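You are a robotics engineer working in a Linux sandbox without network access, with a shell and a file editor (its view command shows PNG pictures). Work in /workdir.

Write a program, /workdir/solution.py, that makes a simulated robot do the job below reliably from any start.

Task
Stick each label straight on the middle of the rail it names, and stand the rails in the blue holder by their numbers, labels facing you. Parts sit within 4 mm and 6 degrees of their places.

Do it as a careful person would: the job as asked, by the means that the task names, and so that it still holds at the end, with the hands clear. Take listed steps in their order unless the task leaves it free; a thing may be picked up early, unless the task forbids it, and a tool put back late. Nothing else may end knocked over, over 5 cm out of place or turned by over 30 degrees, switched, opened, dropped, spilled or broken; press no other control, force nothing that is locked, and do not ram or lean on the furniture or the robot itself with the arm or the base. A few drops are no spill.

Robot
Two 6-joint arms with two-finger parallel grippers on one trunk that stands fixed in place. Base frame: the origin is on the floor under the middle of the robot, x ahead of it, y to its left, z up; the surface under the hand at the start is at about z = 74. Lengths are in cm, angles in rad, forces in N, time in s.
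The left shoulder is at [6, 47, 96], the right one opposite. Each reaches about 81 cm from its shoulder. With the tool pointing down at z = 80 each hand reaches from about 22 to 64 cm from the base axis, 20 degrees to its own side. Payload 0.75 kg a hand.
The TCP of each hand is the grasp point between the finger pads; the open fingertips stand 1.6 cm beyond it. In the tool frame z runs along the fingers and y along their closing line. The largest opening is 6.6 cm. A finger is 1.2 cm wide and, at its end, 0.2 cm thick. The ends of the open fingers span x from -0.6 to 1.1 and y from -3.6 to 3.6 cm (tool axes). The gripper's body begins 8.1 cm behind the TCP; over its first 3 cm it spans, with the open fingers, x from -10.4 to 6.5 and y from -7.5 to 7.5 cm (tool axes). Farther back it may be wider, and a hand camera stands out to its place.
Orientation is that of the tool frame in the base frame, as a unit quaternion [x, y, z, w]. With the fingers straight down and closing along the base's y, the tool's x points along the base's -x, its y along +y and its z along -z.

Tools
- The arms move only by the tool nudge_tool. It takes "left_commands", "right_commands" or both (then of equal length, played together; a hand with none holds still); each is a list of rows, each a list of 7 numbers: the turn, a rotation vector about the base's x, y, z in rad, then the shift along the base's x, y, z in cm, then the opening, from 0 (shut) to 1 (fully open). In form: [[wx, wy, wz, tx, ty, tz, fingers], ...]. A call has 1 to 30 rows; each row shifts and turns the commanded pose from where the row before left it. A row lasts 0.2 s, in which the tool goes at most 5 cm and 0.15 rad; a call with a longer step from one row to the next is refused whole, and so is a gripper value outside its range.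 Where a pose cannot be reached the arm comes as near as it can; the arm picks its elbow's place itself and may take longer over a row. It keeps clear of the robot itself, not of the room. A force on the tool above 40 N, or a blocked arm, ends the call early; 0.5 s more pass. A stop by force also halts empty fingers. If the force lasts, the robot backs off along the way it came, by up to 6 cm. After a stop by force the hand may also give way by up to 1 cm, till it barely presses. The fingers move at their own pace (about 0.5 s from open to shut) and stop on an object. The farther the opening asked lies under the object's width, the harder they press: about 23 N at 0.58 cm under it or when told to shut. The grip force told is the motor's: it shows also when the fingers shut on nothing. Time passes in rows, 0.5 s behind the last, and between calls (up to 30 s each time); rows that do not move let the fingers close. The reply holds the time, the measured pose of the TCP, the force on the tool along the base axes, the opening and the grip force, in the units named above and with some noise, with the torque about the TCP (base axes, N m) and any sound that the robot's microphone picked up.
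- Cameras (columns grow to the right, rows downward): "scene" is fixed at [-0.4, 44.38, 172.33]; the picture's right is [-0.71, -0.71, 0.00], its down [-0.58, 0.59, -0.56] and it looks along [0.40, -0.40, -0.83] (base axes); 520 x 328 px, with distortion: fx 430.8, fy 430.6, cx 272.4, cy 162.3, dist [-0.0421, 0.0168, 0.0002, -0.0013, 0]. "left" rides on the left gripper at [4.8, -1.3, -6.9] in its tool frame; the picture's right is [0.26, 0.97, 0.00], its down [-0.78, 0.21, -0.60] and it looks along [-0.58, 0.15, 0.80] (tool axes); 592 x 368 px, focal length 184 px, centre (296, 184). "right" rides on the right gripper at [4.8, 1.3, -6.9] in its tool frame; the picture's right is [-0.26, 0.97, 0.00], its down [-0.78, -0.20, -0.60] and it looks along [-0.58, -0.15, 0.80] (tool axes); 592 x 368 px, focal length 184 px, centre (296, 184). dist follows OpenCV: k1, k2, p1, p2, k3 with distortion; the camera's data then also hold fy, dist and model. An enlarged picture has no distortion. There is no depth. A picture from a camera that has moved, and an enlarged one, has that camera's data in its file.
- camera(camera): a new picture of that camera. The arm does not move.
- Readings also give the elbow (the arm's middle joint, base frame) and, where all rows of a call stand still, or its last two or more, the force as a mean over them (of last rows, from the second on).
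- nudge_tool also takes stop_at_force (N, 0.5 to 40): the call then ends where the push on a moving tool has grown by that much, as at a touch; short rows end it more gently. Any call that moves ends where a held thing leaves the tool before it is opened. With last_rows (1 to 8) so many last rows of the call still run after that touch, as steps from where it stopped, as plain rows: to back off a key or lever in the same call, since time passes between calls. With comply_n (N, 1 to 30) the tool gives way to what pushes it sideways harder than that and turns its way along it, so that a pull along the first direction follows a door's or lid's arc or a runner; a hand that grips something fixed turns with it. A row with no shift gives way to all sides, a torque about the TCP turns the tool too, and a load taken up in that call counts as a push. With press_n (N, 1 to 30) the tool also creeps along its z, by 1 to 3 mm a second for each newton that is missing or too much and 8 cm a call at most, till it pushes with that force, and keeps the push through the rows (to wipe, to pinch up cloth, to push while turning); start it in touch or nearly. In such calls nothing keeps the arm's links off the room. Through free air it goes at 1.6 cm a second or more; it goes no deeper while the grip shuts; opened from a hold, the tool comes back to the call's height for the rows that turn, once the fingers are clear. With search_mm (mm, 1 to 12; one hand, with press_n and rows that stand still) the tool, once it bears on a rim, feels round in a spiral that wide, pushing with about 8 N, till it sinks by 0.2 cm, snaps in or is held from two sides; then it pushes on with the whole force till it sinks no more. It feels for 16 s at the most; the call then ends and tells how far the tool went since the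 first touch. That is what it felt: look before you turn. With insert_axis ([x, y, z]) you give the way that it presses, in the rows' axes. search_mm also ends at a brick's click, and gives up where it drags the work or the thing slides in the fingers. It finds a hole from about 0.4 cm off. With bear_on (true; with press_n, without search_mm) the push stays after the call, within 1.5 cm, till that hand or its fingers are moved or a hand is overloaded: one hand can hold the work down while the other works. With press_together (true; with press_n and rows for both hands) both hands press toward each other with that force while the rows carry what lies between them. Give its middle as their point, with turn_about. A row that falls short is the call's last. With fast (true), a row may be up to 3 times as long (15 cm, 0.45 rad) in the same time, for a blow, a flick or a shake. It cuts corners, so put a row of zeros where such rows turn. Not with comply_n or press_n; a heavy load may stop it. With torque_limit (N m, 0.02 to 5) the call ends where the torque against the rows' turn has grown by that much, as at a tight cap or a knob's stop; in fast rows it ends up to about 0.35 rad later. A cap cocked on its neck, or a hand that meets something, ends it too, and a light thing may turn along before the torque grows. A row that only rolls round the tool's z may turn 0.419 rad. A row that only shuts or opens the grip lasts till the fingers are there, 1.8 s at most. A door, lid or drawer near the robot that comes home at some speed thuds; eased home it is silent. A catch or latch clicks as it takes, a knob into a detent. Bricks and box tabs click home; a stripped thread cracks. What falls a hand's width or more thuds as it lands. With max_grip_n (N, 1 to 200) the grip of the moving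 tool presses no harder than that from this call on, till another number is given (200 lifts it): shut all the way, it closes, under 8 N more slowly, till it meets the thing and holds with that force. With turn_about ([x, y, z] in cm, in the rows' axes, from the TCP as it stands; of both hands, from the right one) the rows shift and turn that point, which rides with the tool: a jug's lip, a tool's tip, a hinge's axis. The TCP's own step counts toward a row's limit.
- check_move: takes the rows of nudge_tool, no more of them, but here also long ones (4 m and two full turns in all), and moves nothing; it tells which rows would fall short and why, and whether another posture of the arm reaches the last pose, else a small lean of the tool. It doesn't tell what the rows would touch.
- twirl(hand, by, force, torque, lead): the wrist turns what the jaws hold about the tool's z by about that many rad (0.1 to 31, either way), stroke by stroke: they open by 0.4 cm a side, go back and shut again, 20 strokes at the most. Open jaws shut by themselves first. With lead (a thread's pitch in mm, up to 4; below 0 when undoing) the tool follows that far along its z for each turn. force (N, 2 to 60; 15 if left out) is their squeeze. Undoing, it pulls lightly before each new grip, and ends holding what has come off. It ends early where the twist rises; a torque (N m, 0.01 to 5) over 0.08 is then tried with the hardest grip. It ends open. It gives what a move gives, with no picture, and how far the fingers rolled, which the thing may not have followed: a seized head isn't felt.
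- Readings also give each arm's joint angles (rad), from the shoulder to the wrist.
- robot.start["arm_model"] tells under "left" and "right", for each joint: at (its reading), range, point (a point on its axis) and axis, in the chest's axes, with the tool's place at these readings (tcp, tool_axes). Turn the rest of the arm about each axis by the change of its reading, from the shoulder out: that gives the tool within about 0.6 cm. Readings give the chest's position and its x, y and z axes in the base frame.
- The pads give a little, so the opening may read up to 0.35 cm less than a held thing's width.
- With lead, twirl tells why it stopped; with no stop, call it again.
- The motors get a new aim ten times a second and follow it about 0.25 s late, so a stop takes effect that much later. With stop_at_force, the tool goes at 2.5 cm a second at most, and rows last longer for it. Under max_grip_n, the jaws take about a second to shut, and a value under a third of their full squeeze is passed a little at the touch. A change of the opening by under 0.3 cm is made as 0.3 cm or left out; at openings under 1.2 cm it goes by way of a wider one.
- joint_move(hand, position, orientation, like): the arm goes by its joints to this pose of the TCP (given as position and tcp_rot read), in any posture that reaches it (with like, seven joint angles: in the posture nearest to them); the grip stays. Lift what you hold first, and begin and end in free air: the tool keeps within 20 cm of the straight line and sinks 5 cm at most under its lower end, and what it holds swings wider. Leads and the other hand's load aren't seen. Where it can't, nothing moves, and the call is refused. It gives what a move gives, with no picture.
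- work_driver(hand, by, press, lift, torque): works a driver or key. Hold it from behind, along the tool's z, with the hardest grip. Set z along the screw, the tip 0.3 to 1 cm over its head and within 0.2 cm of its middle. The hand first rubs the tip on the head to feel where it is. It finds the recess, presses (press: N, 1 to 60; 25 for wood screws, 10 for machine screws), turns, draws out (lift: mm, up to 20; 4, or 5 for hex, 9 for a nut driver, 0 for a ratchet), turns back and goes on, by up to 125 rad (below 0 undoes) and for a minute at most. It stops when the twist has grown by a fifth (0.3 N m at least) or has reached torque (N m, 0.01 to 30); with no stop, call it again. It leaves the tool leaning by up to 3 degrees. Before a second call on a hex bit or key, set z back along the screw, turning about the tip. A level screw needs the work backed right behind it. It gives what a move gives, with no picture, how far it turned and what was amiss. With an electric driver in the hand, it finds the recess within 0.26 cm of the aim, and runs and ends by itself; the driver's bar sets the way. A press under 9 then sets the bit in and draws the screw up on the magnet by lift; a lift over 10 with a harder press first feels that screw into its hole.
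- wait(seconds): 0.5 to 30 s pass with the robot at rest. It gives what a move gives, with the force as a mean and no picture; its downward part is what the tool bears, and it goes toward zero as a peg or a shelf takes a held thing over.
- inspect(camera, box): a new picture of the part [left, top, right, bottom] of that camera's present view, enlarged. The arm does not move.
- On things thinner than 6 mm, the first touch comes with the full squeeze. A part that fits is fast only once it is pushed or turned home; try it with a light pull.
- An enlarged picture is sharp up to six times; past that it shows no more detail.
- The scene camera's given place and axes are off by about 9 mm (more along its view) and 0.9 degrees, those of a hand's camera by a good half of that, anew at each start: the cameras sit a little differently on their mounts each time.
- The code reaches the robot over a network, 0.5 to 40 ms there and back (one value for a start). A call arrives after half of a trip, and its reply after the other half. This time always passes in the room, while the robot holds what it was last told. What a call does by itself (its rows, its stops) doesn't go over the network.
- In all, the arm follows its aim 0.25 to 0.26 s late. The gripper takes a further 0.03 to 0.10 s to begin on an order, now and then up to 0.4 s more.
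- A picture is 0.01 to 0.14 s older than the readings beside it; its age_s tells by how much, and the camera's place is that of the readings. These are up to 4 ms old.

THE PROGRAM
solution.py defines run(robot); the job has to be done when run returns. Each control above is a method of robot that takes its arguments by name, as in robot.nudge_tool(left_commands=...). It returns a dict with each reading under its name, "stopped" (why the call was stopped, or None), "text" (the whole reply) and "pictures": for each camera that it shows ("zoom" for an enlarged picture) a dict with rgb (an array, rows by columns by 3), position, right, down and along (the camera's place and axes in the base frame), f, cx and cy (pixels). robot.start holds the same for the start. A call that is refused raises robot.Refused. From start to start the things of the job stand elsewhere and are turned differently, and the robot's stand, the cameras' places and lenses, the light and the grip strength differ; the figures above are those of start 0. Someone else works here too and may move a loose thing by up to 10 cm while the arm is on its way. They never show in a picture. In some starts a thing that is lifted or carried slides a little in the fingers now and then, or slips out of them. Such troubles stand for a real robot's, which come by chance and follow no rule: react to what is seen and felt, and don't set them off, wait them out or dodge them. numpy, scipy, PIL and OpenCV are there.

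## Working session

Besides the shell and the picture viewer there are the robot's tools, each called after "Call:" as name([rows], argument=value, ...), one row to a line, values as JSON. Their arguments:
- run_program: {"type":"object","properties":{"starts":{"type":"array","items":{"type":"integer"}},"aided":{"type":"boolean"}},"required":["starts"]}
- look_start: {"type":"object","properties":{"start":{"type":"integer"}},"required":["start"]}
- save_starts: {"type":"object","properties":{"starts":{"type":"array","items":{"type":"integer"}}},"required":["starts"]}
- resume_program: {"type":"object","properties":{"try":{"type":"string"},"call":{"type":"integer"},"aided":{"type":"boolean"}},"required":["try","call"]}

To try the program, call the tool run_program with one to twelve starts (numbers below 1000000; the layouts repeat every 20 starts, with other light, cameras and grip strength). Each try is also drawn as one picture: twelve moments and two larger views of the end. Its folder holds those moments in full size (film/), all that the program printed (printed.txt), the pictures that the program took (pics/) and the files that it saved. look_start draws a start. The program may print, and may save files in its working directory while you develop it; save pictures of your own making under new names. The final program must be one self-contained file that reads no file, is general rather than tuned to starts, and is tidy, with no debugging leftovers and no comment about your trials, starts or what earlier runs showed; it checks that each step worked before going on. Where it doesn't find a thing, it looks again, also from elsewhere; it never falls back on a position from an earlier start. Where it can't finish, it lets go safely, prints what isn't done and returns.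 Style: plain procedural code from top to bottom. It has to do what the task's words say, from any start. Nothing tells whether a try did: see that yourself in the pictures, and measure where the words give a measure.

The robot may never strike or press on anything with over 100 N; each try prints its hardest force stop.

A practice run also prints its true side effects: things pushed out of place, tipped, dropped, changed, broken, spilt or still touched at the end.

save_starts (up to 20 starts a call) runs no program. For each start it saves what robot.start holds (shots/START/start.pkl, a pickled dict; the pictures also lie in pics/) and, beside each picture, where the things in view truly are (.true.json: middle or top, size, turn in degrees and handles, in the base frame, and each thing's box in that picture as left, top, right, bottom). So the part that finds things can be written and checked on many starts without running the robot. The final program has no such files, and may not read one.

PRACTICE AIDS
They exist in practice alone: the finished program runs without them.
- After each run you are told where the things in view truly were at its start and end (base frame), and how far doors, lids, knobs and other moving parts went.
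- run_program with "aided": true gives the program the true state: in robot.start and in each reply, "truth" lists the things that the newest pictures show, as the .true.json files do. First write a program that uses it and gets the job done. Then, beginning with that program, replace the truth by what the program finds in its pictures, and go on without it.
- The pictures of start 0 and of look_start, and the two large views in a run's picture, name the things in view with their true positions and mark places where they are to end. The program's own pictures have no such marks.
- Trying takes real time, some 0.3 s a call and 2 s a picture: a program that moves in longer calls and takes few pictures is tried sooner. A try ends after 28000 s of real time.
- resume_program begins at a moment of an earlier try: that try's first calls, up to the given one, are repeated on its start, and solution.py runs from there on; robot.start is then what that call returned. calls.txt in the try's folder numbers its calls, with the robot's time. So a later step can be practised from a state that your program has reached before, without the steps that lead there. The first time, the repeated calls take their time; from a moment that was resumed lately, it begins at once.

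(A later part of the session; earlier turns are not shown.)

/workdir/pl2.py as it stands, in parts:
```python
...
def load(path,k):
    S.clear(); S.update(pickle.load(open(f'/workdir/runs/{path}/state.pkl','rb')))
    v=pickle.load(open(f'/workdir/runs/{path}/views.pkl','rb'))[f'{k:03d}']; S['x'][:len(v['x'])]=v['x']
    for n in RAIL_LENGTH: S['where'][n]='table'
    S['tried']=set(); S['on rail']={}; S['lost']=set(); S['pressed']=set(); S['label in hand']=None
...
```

View /workdir/o491.png

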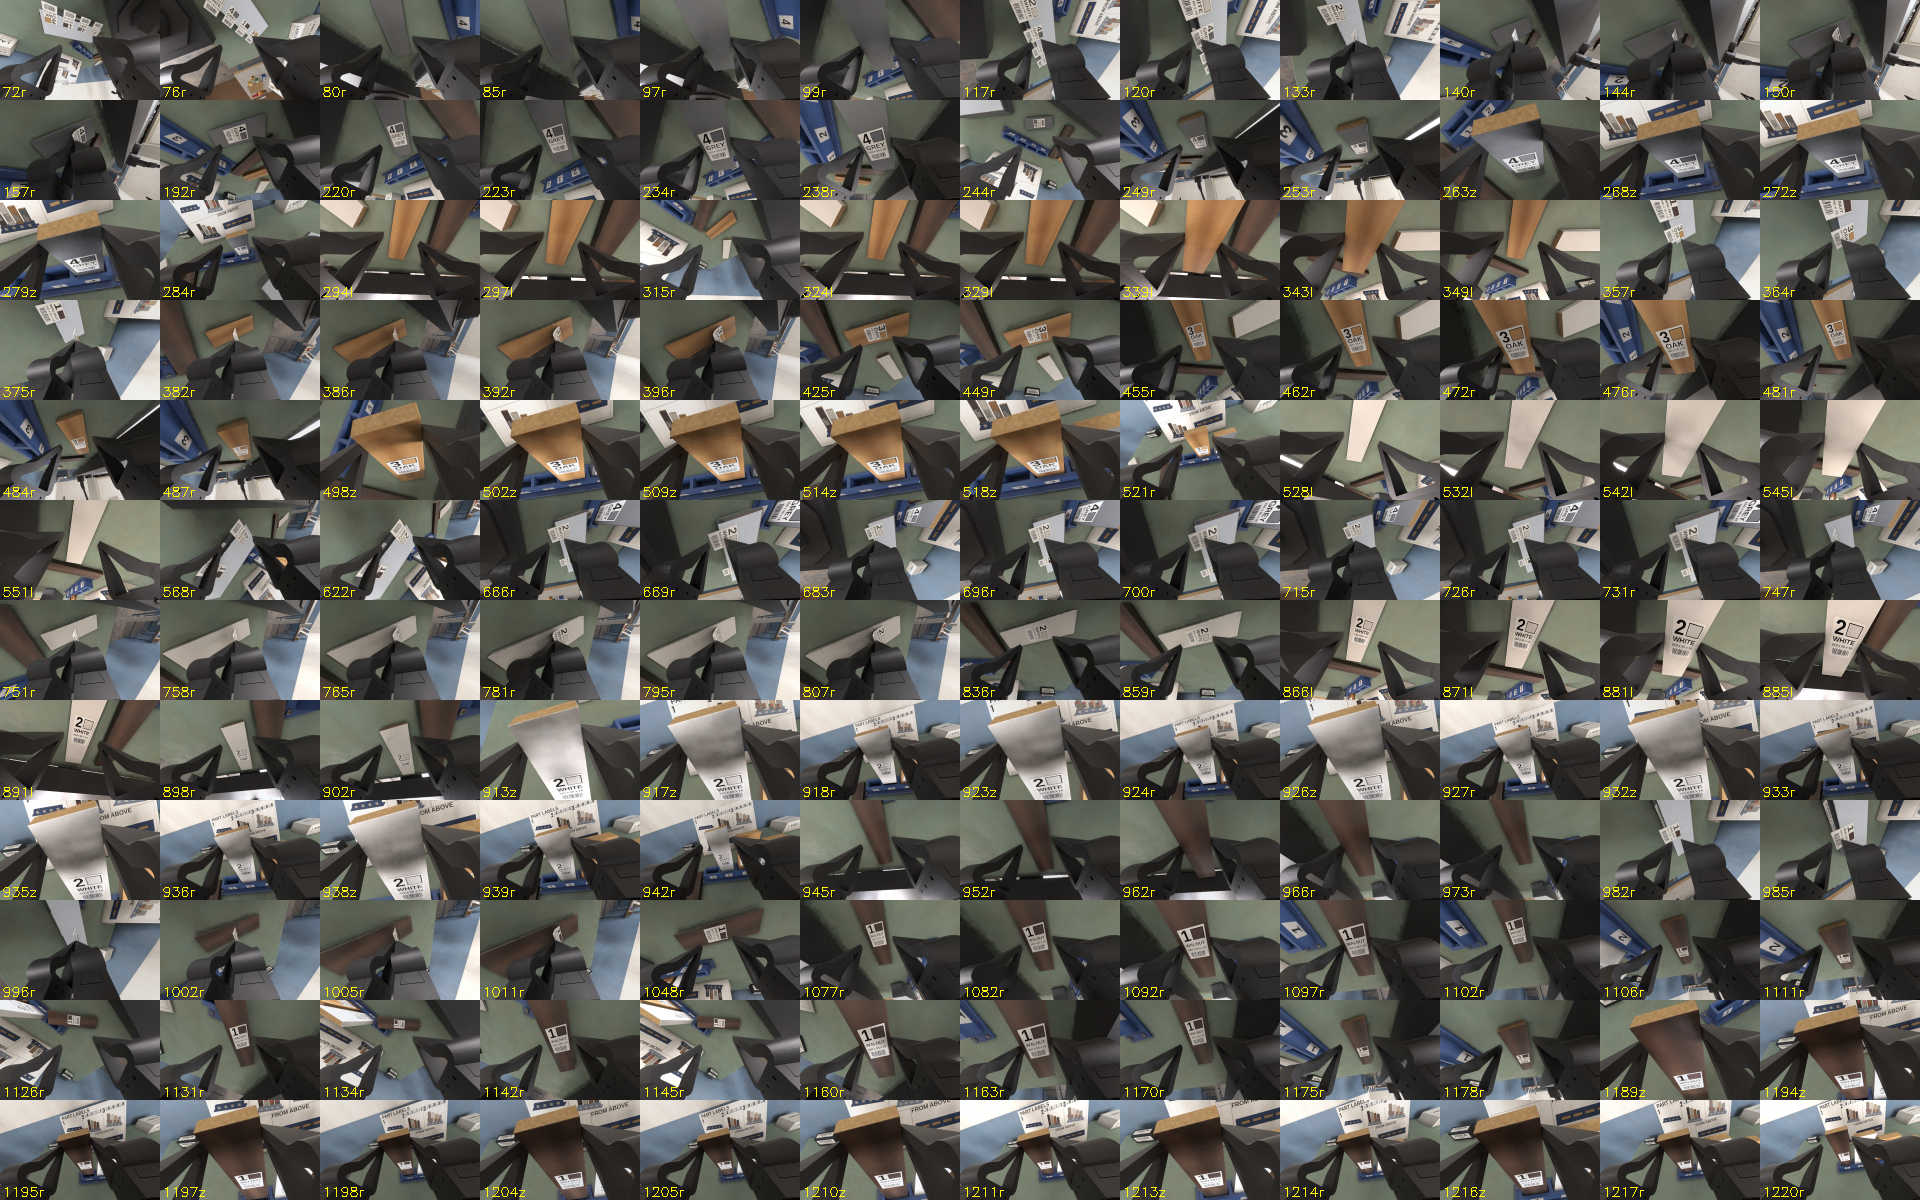

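```bash
cd /workdir && python3 - <<'E'
import cv2,glob,json,numpy as np
def num(f): return int(f.split('/')[-1].split('_')[0])
C=np.array([[-0.26,0.97,0],[-0.78,-0.20,-0.60],[-0.58,-0.15,0.80]]).T
d='runs/208_start491'
calls=[l.split() for l in open(d+'/calls.txt')]
cams=[int(c[0]) for c in calls if c[3] in('camera','inspect')]
fs=[f for f in sorted(glob.glob(d+'/pics/*.png'),key=num) if num(f)>0]
pic=dict(zip(cams,fs[-len(cams):]))
for lo,hi in ((1104,1165),(284,340),(76,117),(234,250)):
    cs=[c for c in cams if lo<=num(pic[c])<=hi]; out=''
    for c in range(cs[0],cs[-1]+1):
        if c in pic:
            j=json.load(open(pic[c][:-3]+'json')); R=np.array([j['right'],j['down'],j['along']]).T@C.T; p=np.array(j['position'])-R@[4.8,1.3,-6.9]+R@[.36,0,1.5]
            out+=f"\n call {c} {pic[c].split('/')[-1]} tip {p.round(1)} z {R[:,2].round(2)} x {R[:,0].round(2)}: "
        else: out+=f"{float(calls[c-1][1])-float(calls[c-2][1]):.1f} "
    print(out)
ims=[]
for n in (1111,1126,1131,1134,1142,1145,1160,297,315):
    im=cv2.imread(glob.glob(f'{d}/pics/{n:03d}_*.png')[0]); cv2.putText(im,str(n),(5,18),0,.6,(0,255,255),2); ims.append(im)
cv2.imwrite('o.png',np.vstack([np.hstack(ims[i:i+3]) for i in (0,3,6)]))
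E
```

```text
 call 1050 1106_right.png tip [ 27.6 -21.9  79.7] z [ 0.01  0.24 -0.97] x [ 0.05 -0.97 -0.25]: 0.8 0.7 0.7 0.8 
 call 1055 1111_right.png tip [ 27.6 -22.   76.9] z [ 0.01  0.24 -0.97] x [ 0.04 -0.97 -0.25]: 0.8 0.9 0.7 0.7 0.8 0.7 0.8 1.0 3.8 0.7 0.9 1.2 3.9 
 call 1069 1126_right.png tip [34.3 -4.7 97.5] z [-0.01 -0.11 -0.99] x [-0.55 -0.84  0.1 ]: 7.1 3.9 0.8 0.7 
 call 1074 1131_right.png tip [33.6 -9.4 82.2] z [ 0.26 -0.06 -0.96] x [ 0.6  -0.78  0.2 ]: 1.0 3.4 
 call 1077 1134_right.png tip [ 34.5  -7.8 100.6] z [-0.01 -0.12 -0.99] x [-0.58 -0.82  0.1 ]: 6.0 0.8 0.7 0.7 0.8 0.7 0.8 
 call 1085 1142_right.png tip [33.7 -9.3 79.7] z [ 0.28 -0.04 -0.96] x [ 0.6  -0.78  0.2 ]: 0.8 3.6 
 call 1088 1145_right.png tip [ 35.   -7.6 100.3] z [-0.01 -0.11 -0.99] x [-0.58 -0.81  0.1 ]: 6.1 0.8 0.7 0.8 0.7 0.7 0.8 0.7 0.7 0.8 0.7 0.8 0.9 1.1 
 call 1103 1160_right.png tip [33.3 -9.7 81.7] z [ 0.29 -0.04 -0.96] x [ 0.6  -0.78  0.21]: 2.2 0.8 
 call 1106 1163_right.png tip [26.1 -8.9 79.4] z [ 0.03 -0.01 -1.  ] x [ 0.04 -1.01  0.01]: 

 call 252 284_right.png tip [ 38.  -37.9  90.5] z [ 0.91  0.04 -0.42] x [0.43 0.03 0.91]: 10.5 2.5 1.1 6.6 3.9 0.8 0.7 0.7 
 call 261 294_left.png tip [34.2  1.9 79.2] z [ 0.04  0.02 -1.  ] x [0.95 0.33 0.04]: 0.8 0.7 
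 call 264 297_left.png tip [34.1  1.7 76.8] z [ 0.05  0.02 -1.  ] x [0.95 0.32 0.05]: 0.9 0.7 0.7 0.9 0.7 0.9 0.7 1.4 2.0 0.9 0.9 1.1 6.6 3.9 5.4 
 call 280 315_right.png tip [32.  -2.7 96.3] z [ 0.11  0.11 -0.99] x [-0.48 -0.87 -0.16]: 11.2 0.8 6.5 3.9 0.8 0.7 0.8 
 call 288 324_left.png tip [34.2  1.8 79. ] z [ 0.04  0.02 -1.  ] x [0.95 0.34 0.04]: 0.8 0.7 0.8 0.7 
 call 293 329_left.png tip [34.1  1.7 76.7] z [ 0.04  0.01 -1.  ] x [0.95 0.33 0.04]: 0.9 0.7 0.7 0.8 0.7 0.7 0.8 1.4 1.2 
 call 303 339_left.png tip [34.   1.8 78.1] z [ 0.03  0.04 -1.  ] x [0.95 0.34 0.04]: 

 call 61 076_right.png tip [ 25.7 -58.3  93.9] z [ 0.23 -0.03 -0.97] x [-0.    1.01 -0.03]: 5.7 6.4 
 call 64 080_right.png tip [ 27.5 -31.7  79.6] z [ 0.01 -0.02 -1.  ] x [ 0.41  0.92 -0.01]: 0.9 0.7 0.7 
 call 68 085_right.png tip [ 27.2 -31.4  77.1] z [ 0.01 -0.01 -1.  ] x [ 0.42  0.92 -0.  ]: 0.9 0.7 0.7 0.8 0.7 0.8 0.9 0.7 1.5 1.1 
 call 79 097_right.png tip [ 27.2 -31.6  79.5] z [ 0.01 -0.   -1.  ] x [ 0.42  0.91 -0.  ]: 3.6 
 call 81 099_right.png tip [ 28.1 -21.1  79.3] z [-0.01 -0.01 -1.  ] x [-0.89  0.47 -0.  ]: 0.9 0.7 0.8 0.9 1.0 0.9 
 call 88 107_right.png tip [ 27.8 -20.9  79.3] z [ 0.02 -0.01 -1.  ] x [-0.9   0.45 -0.03]: 2.7 0.9 6.6 3.2 0.7 0.1 0.7 1.3 
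 call 97 117_right.png tip [ 24.6 -55.4  86.5] z [ 0.44  0.32 -0.84] x [-0.59  0.82 -0.  ]: 

 call 205 234_right.png tip [ 27.8 -21.   79.2] z [ 0.02 -0.02 -1.  ] x [-0.89  0.47 -0.03]: 6.0 0.7 
 call 208 238_right.png tip [ 28.2 -26.9  79.2] z [ 0.   -0.02 -1.  ] x [ 0.55 -0.84  0.01]: 1.4 1.1 0.8 1.3 4.4 
 call 214 244_right.png tip [ 29.7 -25.5  97.2] z [-0.05 -0.11 -0.99] x [-0.71 -0.7   0.11]: 3.3 4.2 0.7 
 call 218 249_right.png tip [ 29.6 -32.   79.3] z [-0.24  0.33 -0.91] x [ 0.51 -0.76 -0.41]: 
```

View /workdir/o.png

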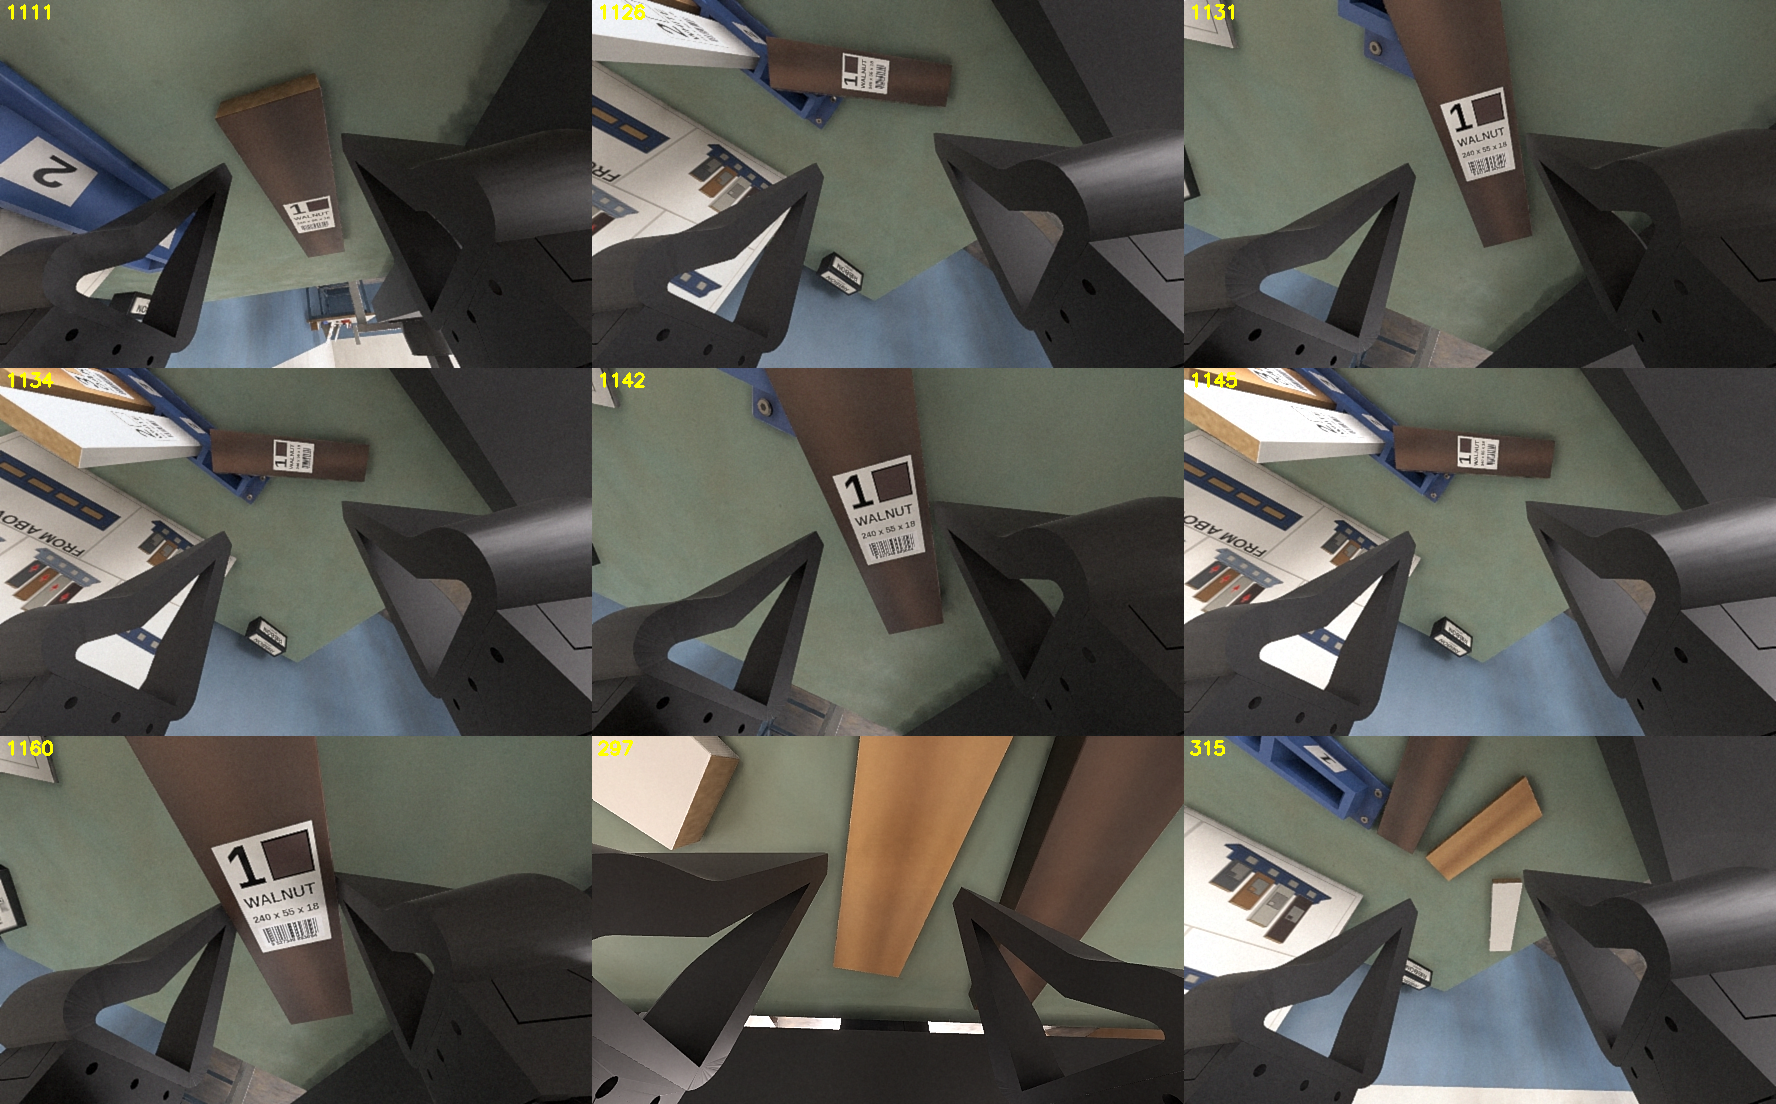

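View /workdir/o490.png

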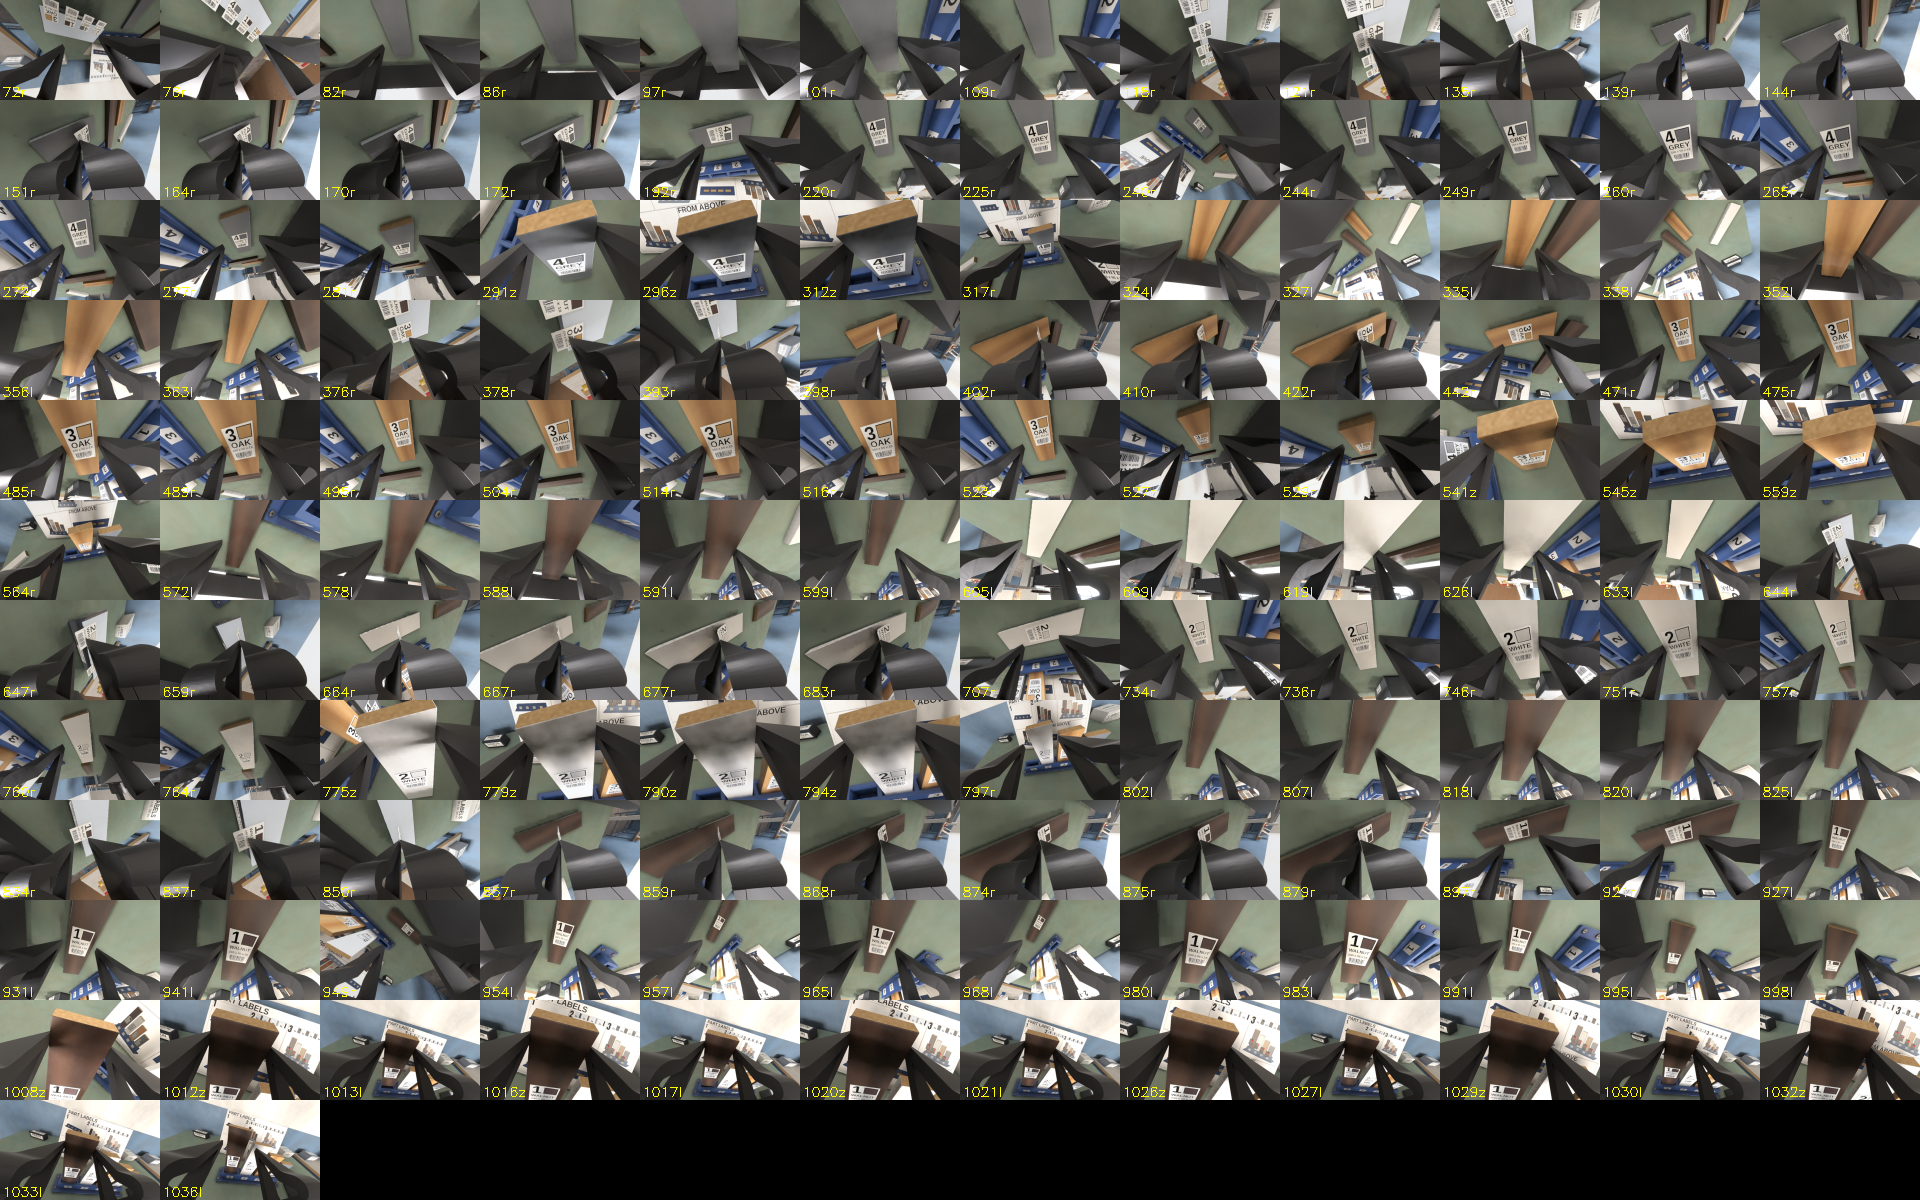

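```bash
cd /workdir; ls -lt | head -50; wc -l solution.py; cmp solution.py final_v4.py && echo same
```

```text
total 37192
-rw-r--r--   1 agent agent  2886635 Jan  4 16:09 o.png
-rw-r--r--   1 agent agent  3263664 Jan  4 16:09 o490.png
-rw-r--r--   1 agent agent  3707750 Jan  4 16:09 o491.png
drwxr-xr-x 544 agent agent    20480 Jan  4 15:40 runs
-rw-r--r--   1 agent agent     1289 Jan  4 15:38 an83.py
-rw-r--r--   1 agent agent    95099 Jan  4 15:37 final_v4.py
drwxr-xr-x   2 agent agent     4096 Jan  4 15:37 __pycache__
-rw-r--r--   1 agent agent    95099 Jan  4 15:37 solution.py
-rw-r--r--   1 agent agent      693 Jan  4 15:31 an82.py
drwxr-xr-x   2 agent agent     4096 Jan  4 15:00 src_old14
-rw-r--r--   1 agent agent    94882 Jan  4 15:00 final_v3.py
-rw-r--r--   1 agent agent      254 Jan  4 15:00 exp.py
-rw-r--r--   1 agent agent     9577 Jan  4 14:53 an81.txt
-rw-r--r--   1 agent agent     1802 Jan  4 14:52 an81.py
-rw-r--r--   1 agent agent     1130 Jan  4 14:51 an80.py
-rw-r--r--   1 agent agent   104874 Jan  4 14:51 devsol.py
-rw-r--r--   1 agent agent    92103 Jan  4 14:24 final_v2.py
drwxr-xr-x   2 agent agent     4096 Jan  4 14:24 src_old13
-rw-r--r--   1 agent agent      687 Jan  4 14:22 e2.py
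-rw-r--r--   1 agent agent      850 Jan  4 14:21 an73.py
drwxr-xr-x   2 agent agent     4096 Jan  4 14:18 src
-rw-r--r--   1 agent agent     2628 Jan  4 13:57 exp_rq.py
-rw-r--r--   1 agent agent      579 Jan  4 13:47 an72.py
-rw-r--r--   1 agent agent     2849 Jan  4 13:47 exp_rr.py
-rw-r--r--   1 agent agent     3071 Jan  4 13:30 exp_rp.py
-rw-r--r--   1 agent agent      918 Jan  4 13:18 an71.py
-rw-r--r--   1 agent agent      783 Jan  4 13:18 an70.py
-rw-r--r--   1 agent agent      481 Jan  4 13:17 mp.py
-rw-r--r--   1 agent agent    91783 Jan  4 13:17 final_v1.py
drwxr-xr-x   2 agent agent     4096 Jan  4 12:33 src_old12
-rw-r--r--   1 agent agent     1530 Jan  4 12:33 unused.py
drwxr-xr-x   2 agent agent     4096 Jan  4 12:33 src_old11
drwxr-xr-x   2 agent agent     4096 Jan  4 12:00 src_old10
-rw-r--r--   1 agent agent   101124 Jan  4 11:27 sol_copy.py
-rw-r--r--   1 agent agent     1370 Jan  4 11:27 pl5.py
-rw-r--r--   1 agent agent      980 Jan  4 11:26 an63.py
-rw-r--r--   1 agent agent      988 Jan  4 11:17 an62.py
-rw-r--r--   1 agent agent      457 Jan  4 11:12 exp_p2.py
-rw-r--r--   1 agent agent      722 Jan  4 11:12 an61.py
-rw-r--r--   1 agent agent     1711 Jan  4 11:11 an60.py
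drwxr-xr-x   2 agent agent     4096 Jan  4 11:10 src_old9
-rw-r--r--   1 agent agent      840 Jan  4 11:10 pl6.py
-rw-r--r--   1 agent agent      401 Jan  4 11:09 sm11.py
-rw-r--r--   1 agent agent      313 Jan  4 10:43 o1.txt
-rw-r--r--   1 agent agent      322 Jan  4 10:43 o0.txt
-rw-r--r--   1 agent agent      797 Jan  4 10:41 v11.py
-rw-r--r--   1 agent agent      236 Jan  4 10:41 m4.py
-rw-r--r--   1 agent agent    27405 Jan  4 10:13 pf.out
-rw-r--r--   1 agent agent      301 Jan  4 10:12 pf.py
2132 solution.py
same
```

```bash
cd /workdir; sed -n 1,420p solution.py
```

```text
"""Label the four rails and stand them in the blue holder.

Lengths are in cm and poses are 4 x 4 matrices in the base frame.  The arms' readings are off by
some degrees, so one Kalman filter learns each arm's joint offsets and camera mount together with
the places of the things, from the edges that the hand cameras see.
"""
import re
from itertools import cycle, islice, permutations, product

import cv2
import numpy as np

S = {}          # the robot, its last readings and all that has been learnt so far
HANDS = ("left", "right")


class Trouble(Exception):
    """A step did not work."""


class DeadEnd(Trouble):
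    """A step can't be taken as things stand."""


# ---------------------------------------------------------------- geometry

inv = np.linalg.inv
norm = np.linalg.norm
rad = np.radians


def unit(v):
    return np.array(v, float) / norm(v)


def wrap(angle):
    return (angle + np.pi) % (2 * np.pi) - np.pi


def turn(vector):
    return cv2.Rodrigues(np.array(vector, float))[0]


def turn_vector(R):
    v = np.array([R[2, 1] - R[1, 2], R[0, 2] - R[2, 0], R[1, 0] - R[0, 1]]) / 2
    sine, cosine = norm(v), (np.trace(R) - 1) / 2
    if cosine < -0.99:
        return cv2.Rodrigues(R)[0].ravel()
    return v * (np.arctan2(sine, cosine) / sine if sine > 1e-9 else 1)


def frame(R=np.eye(3), p=(0, 0, 0)):
    T = np.eye(4)
    T[:3, :3], T[:3, 3] = R, p
    return T


def shift(x=0, y=0, z=0):
    return frame(p=(x, y, z))


def about_x(a):
    c, s = np.cos(a), np.sin(a)
    return np.array([[1, 0, 0, 0], [0, c, -s, 0], [0, s, c, 0], [0, 0, 0, 1.0]])


def about_y(a):
    c, s = np.cos(a), np.sin(a)
    return np.array([[c, 0, s, 0], [0, 1, 0, 0], [-s, 0, c, 0], [0, 0, 0, 1.0]])


def about_z(a):
    c, s = np.cos(a), np.sin(a)
    return np.array([[c, -s, 0, 0], [s, c, 0, 0], [0, 0, 1, 0], [0, 0, 0, 1.0]])


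def apply(T, points):
    return np.asarray(points, float) @ T[:3, :3].T + T[:3, 3]


def small_move(d):
    return frame(turn(d[3:]), d[:3])


def difference(A, B):
    """The shift and turn, in the axes of A, that lead from A to B."""
    D = inv(A) @ B
    return np.r_[D[:3, 3], turn_vector(D[:3, :3])]


def between(A, B, share):
    return A @ small_move(difference(A, B) * share)


def pointing(heading, pitch, roll=0):
    """Fingers along a heading, pitched below the level; at roll 0 the camera is underneath."""
    return about_z(heading) @ about_y(np.pi / 2 + pitch) @ about_z(roll)


def yaw_of(v):
    return np.arctan2(v[1], v[0])


# ---------------------------------------------------------------- the arms

SHOULDER = {"left": np.array([6.0, 47.0, 96.0]), "right": np.array([6.0, -47.0, 96.0])}
UPPER_ARM, ELBOW_BEND, FOREARM, HAND = 30.585, 0.19595, 30.0, 19.97
JOINT_RANGE = np.array([[-3.05, -1.81, 0.04, -3.05, -1.83, -3.05], [3.05, 1.22, 3.1, 3.05, 2.19, 3.05]])
FRICTION_LAG = np.array([0.0025, 0.012, 0.0065, 0.004, 0.005, 0.003])
FULL_GAP = 6.6
TIP = np.array([0.36, 0.0, 1.5])       # middle of the shut fingertips in the tool frame
PADS = TIP - (0, 0, 0.7)


def forward(hand, q):
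    a, b = q[1] + ELBOW_BEND, q[1] + q[2]
    wrist = shift(UPPER_ARM * np.sin(a) + FOREARM * np.sin(b), 0, UPPER_ARM * np.cos(a) + FOREARM * np.cos(b))
    return (shift(*SHOULDER[hand]) @ about_z(q[0]) @ wrist @ about_y(b) @ about_z(q[3])
            @ about_y(q[4]) @ about_z(q[5]) @ shift(z=HAND))


def inverse(hand, T):
    """Joint angles with the elbow up and the wrist bent down; None where the arm is too short.
    It is never quite stretched, or the elbow might snap through."""
    wrist = T[:3, 3] - HAND * T[:3, 2] - SHOULDER[hand]
    if not 2 < norm(wrist) < UPPER_ARM + FOREARM + 1:
        return None
    waist, lean, d = yaw_of(wrist), np.arccos(unit(wrist)[2]), min(norm(wrist), UPPER_ARM + FOREARM - 1.1)
    a = lean - np.arccos((UPPER_ARM ** 2 + d * d - FOREARM ** 2) / (2 * UPPER_ARM * d))
    b = lean + np.arccos((FOREARM ** 2 + d * d - UPPER_ARM ** 2) / (2 * FOREARM * d))
    M = (about_z(waist) @ about_y(b)).T[:3, :3] @ T[:3, :3]
    return np.array([waist, a - ELBOW_BEND, b - a + ELBOW_BEND, np.arctan2(M[1, 2], M[0, 2]),
                     np.arccos(np.clip(M[2, 2], -1, 1)), np.arctan2(M[2, 1], -M[2, 0])])


def joints(hand):
    q = np.array(S["reading"][hand + "_joint angles"])[[0, 1, 3, 4, 5, 6]]
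    return q * [-1, 1, 1, -1, 1, -1] if hand == "left" else q


def gap(hand):
    return S["reading"][hand + "_finger_gap"]


def joint_errors(hand, q, x=None):
    """True minus read joint angles: fixed offsets, and a sag that grows with the reach."""
    e = value(hand, x)
    a, b = np.sin(q[1] + ELBOW_BEND), np.sin(q[1] + q[2])
    return e[:6] + [0, e[6] * (a + b - 1.2), e[7] * (b - 0.9), 0, 0, 0]


def tool_pose(hand):
    q = joints(hand)
    return forward(hand, q + joint_errors(hand, q))


def joints_for(hand, T):
    """What the joints have to read for the tool to be truly at T; None if out of reach."""
    q = inverse(hand, T)
    if q is None:
        return None
    q = q - joint_errors(hand, q)
    return q if (q > JOINT_RANGE[0]).all() and (q < JOINT_RANGE[1]).all() else None


# ---------------------------------------------------------------- the filter

def add_unknown(name, mean, spread):
    """Enter an unknown in the filter, or forget what was known of it."""
    if name not in S["index"]:
        n = len(S["x"])
        S["index"][name] = slice(n, n + len(mean))
        S["x"], S["P"] = np.pad(S["x"], (0, len(mean))), np.pad(S["P"], (0, len(mean)))
    i = S["index"][name]
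    S["x"][i] = mean
    S["P"][i, :] = S["P"][:, i] = 0
    S["P"][i, i] = np.diag(np.square(spread))


def value(name, x=None):
    return (S["x"] if x is None else x)[S["index"][name]]


def sensitivity(pose_of, names, x):
    """The pose that the state x stands for, and how it changes with the named unknowns."""
    T, H = pose_of(x), np.zeros((6, len(x)))
    for name in names:
        for k in range(S["index"][name].start, S["index"][name].stop):
            nudged = x.copy()
            nudged[k] += 1e-4
            H[:, k] = difference(T, pose_of(nudged)) / 1e-4
    return T, H


def learn(pose_of, names, seen, noise):
    """An iterated Kalman update from a seen pose; one too far from the expected is left out."""
    x = S["x"]
    for _ in range(3):
        expected, H = sensitivity(pose_of, names, x)
        residual = difference(expected, seen) + H @ (x - S["x"])
        weight = inv(H @ S["P"] @ H.T + noise)
        gain = S["P"] @ H.T @ weight
        x = S["x"] + gain @ residual
    if not residual @ weight @ residual < 45:
        return False
    P = S["P"] - gain @ H @ S["P"]
    S["x"], S["P"] = x, (P + P.T) / 2
    return True


# ---------------------------------------------------------------- moving

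def play(hand, rows, **options):
    for k in range(0, len(rows), 30):
        part = [[float(v) for v in row] for row in rows[k:k + 30]]
        S["reading"] = S["robot"].nudge_tool(**{hand + "_commands": part}, **options)
        if S["reading"]["stopped"]:
            return False
    return True


def rows_through(hand, path):
    poses = [forward(hand, q) for q in path]
    return np.array([np.r_[turn_vector(B[:3, :3] @ A[:3, :3].T), B[:3, 3] - A[:3, 3], S["grip"][hand]]
                     for A, B in zip(poses, poses[1:])])


def shortfall(hand, poses):
    """By how much the robot would fall short of the poses in order to keep clear of itself."""
    path = [joints_for(hand, T) for T in poses]
    if any(q is None for q in path):
        return np.inf
    rows = rows_through(hand, [*np.linspace(joints(hand), path[0], 9), *path[1:]])
    text = S["robot"].check_move(**{hand + "_commands": rows.tolist()})["text"]
    return max((float(cm) for row, cm in re.findall(r"row (\d+): [^;]*; short by ([\d.]+)", text) if int(row) >= 8),
               default=0)


def rows_along(hand, path, step=4.5):
    """Rows that follow a path of joint angles."""
    rows = []
    for q0, q1 in zip(path, path[1:]):
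        for n in range(1, 200):
            part = rows_through(hand, np.linspace(q0, q1, n + 1))
            if (norm(part[:, :3], axis=1).max() < 0.14 and norm(part[:, 3:6], axis=1).max() < step
                    and np.abs(q1 - q0).max() / n < 0.2):
                break
        rows += list(part)
    return rows


def with_opening(hand, rows, opening):
    """The same move, with the fingers going to a new opening on the way."""
    change = opening / FULL_GAP - S["grip"][hand]
    stages = max(1, int(abs(change) * FULL_GAP / 0.4))
    parts = -(-stages // len(rows))
    rows = np.repeat(np.array(rows) / parts, parts, axis=0)
    rows[:, 6] = S["grip"][hand] + change * np.ceil(np.arange(1, len(rows) + 1) * stages / len(rows)) / stages
    rows[:, 6], S["grip"][hand] = np.clip(rows[:, 6], 0, 1), opening / FULL_GAP
    return rows


def follow(hand, path, step=4.5, opening=None):
    """Lead the joints along a path; each one's command runs ahead by what friction holds back.
    What they fall short beyond that is made up for in the next move."""
    commands, last = [joints(hand) + S["lead"][hand]], joints(hand)
    for q in path:
        moves = np.abs(q - last) > 0.0016
        lead = 0.85 * FRICTION_LAG * np.sign(q - last) * moves
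        last = np.where(moves, q, last)
        commands.append(last + lead)
    rows = rows_along(hand, commands, step)
    done = play(hand, rows if opening is None else with_opening(hand, rows, opening))
    S["lead"][hand] = np.clip(commands[-1] - joints(hand), -FRICTION_LAG, FRICTION_LAG) if done else np.zeros(6)
    return done


def settle(hand, q, within=0.1, tries=8):
    """Each move ends a little off by chance: try again till the tool is near enough."""
    for k in range(tries):
        d = difference(forward(hand, joints(hand)), forward(hand, q))
        if norm(d[:3]) < within * (1 + k / tries) and norm(d[3:]) < 0.01 + within / 15:
            break
        if k > 1 and norm(d[:3]) > within + 1:
            raise Trouble(f"the {hand} arm is held back")
        follow(hand, [q])


def line(hand, poses, step=3.0):
    """Joint path on which the tool goes straight from pose to pose; None if it can't."""
    path = []
    for A, B in zip(poses, poses[1:]):
        d = difference(A, B)
        n = int(max(norm(d[:3]) / step, norm(d[3:]) / 0.12)) + 1
        path += [joints_for(hand, between(A, B, k / n)) for k in range(1, n + 1)]
    if any(q is None for q in path) or (len(path) > 1 and np.abs(np.diff(path, axis=0)).max() > 1):
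        return None
    return path


def slide(hand, *poses, step=3.0, within=0.1, **options):
    """Go in straight lines through the poses, and settle on the last unless within is None."""
    path = line(hand, [tool_pose(hand), *poses], step)
    if path is None:
        raise Trouble(f"the {hand} arm can't reach")
    done = follow(hand, path, **options)
    if done and within:
        settle(hand, path[-1], within)
    return done


def creep(hand, goal, step=0.35, slack=0.8):
    """Go straight to a pose in small steps, which the arm keeps to best; False if the tool is held back."""
    start = tool_pose(hand)
    count = int(norm(difference(start, goal)[:3]) / step) + 1
    for k in range(1, count + 1):
        T = between(start, goal, k / count)
        if not slide(hand, T, within=None) or norm(difference(tool_pose(hand), T)[:3]) > slack:
            return False
    return True


def press(hand, rows=(), **options):
    """Bear down, and keep that up through the rows."""
    play(hand, [[0] * 6 + [S["grip"][hand]]] * 6 + list(rows), press_n=4, insert_axis=[0, 0, -1], **options)


def set_grip(hand, opening):
    S["grip"][hand] = opening / FULL_GAP
    play(hand, [[0] * 6 + [S["grip"][hand]]])


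# ---------------------------------------------------------------- edges in pictures

FINGER_EDGES = [((0.83, 0.16, 1.6), (1.67, 1.9, -2.5), 20), ((0.85, 0.01, 1.5), (-0.124, 0, 1.47), 8),
                ((-0.124, 0, 1.47), (-1.718, 0.434, -2.995), 20)]
FINGER_HULLS = [[(0.85, 0, 1.55), (0.83, 0.16, 1.6), (-0.15, 0, 1.5), (1.67, 1.9, -2.5), (1.65, 0.4, -2.5),
                 (-3.05, 0.8, -6.7), (-3.05, 3, -6.7), (2.05, 2.8, -4.5)],
                [(1.65, 0.4, -2.5), (1.75, 2.4, -2.7), (2.65, 0.5, -3.6), (2.65, 2.4, -3.6), (2.95, 0.6, -4.4),
                 (2.95, 2.5, -4.4), (2.75, 0.7, -6), (2.75, 2.7, -6), (-1.25, 0.7, -6.7), (-1.25, 3, -6.7)]]


def camera_frame(picture):
    U, _, V = np.linalg.svd(np.stack([picture["right"], picture["down"], picture["along"]], 1))
    return frame(U @ V, picture["position"])


def look(hand, box=None):
    """A picture of the hand's camera, or an enlarged part of its view."""
    if box is None:
        picture = S["robot"].camera(camera=hand)["pictures"][hand]
    else:
        picture = S["robot"].inspect(camera=hand, box=[int(v) for v in box])["pictures"]["zoom"]
    q = joints(hand)
    view = dict(picture, hand=hand, q=q, gap=gap(hand),
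                read=camera_frame(picture) @ inv(S["mount"][hand]) @ inv(forward(hand, q)),
                light=cv2.GaussianBlur(picture["rgb"].astype(np.float32), (0, 0), 0.7) + 12)
    view["hidden"] = finger_mask(view)
    return view


def mount(hand, x=None):
    return S["mount"][hand] @ small_move(value(hand + " camera", x))


def camera_pose(view, x=None):
    hand, q = view["hand"], view["q"]
    return view["read"] @ forward(hand, q + joint_errors(hand, q, x)) @ mount(hand, x)


def pixels(view, points):
    """Where points given in the camera's axes appear."""
    depth = np.maximum(points[..., 2:], 0.5)
    return view["f"] * points[..., :2] / depth + [view["cx"] - 0.5, view["cy"] - 0.5]


def sample(image, uv, outside=None):
    uv = uv.astype(np.float32)
    border = cv2.BORDER_REPLICATE if outside is None else cv2.BORDER_CONSTANT
    return cv2.remap(image, uv[..., 0], uv[..., 1], cv2.INTER_LINEAR, borderMode=border, borderValue=outside or 0)


def on_finger(points, side, opening):
    return (np.array(points, float) + [0, opening / 2, 0]) * [1, side, 1]


def cover(view, mask, points, grow=0):
    """Paint the outline of points given in the camera's axes into a mask."""
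    hull = cv2.convexHull(np.clip(pixels(view, points), -20000, 20000).astype(np.int32))
    cv2.fillConvexPoly(mask, hull, 1)
    if grow:
        cv2.polylines(mask, [hull], True, 1, int(2 * grow * view["f"] / 184) + 1)


def finger_mask(view):
    mask = np.zeros(view["rgb"].shape[:2], np.uint8)
    for side in (1, -1):
        for hull in FINGER_HULLS:
            cover(view, mask, apply(inv(mount(view["hand"])), on_finger(hull, side, view["gap"])), 2.5)
    return mask


def edge(a, b, inside, sign, count):
    """Points on an edge; each row: place, direction, way to the inside, +1 / -1 / 0 for a
    brighter / darker / unknown inside."""
    a, b = np.array(a, float), np.array(b, float)
    along = unit(b - a)
    inward = unit(inside - a - ((inside - a) @ along) * along)
    return np.array([np.r_[a + (b - a) * (k + 0.5) / count, along, inward, sign] for k in range(count)])


def outline(corners, sign, spacing=0.25, sides=(0, 1, 2, 3)):
    C = np.array(corners, float)
    return np.vstack([edge(C[k], C[(k + 1) % 4], C.mean(0), sign, max(2, int(norm(C[k] - C[(k + 1) % 4]) / spacing)))
                      for k in sides])


def rectangle(x0, x1, y0, y1, z=0):
    return [(x0, y0, z), (x1, y0, z), (x1, y1, z), (x0, y1, z)]
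```

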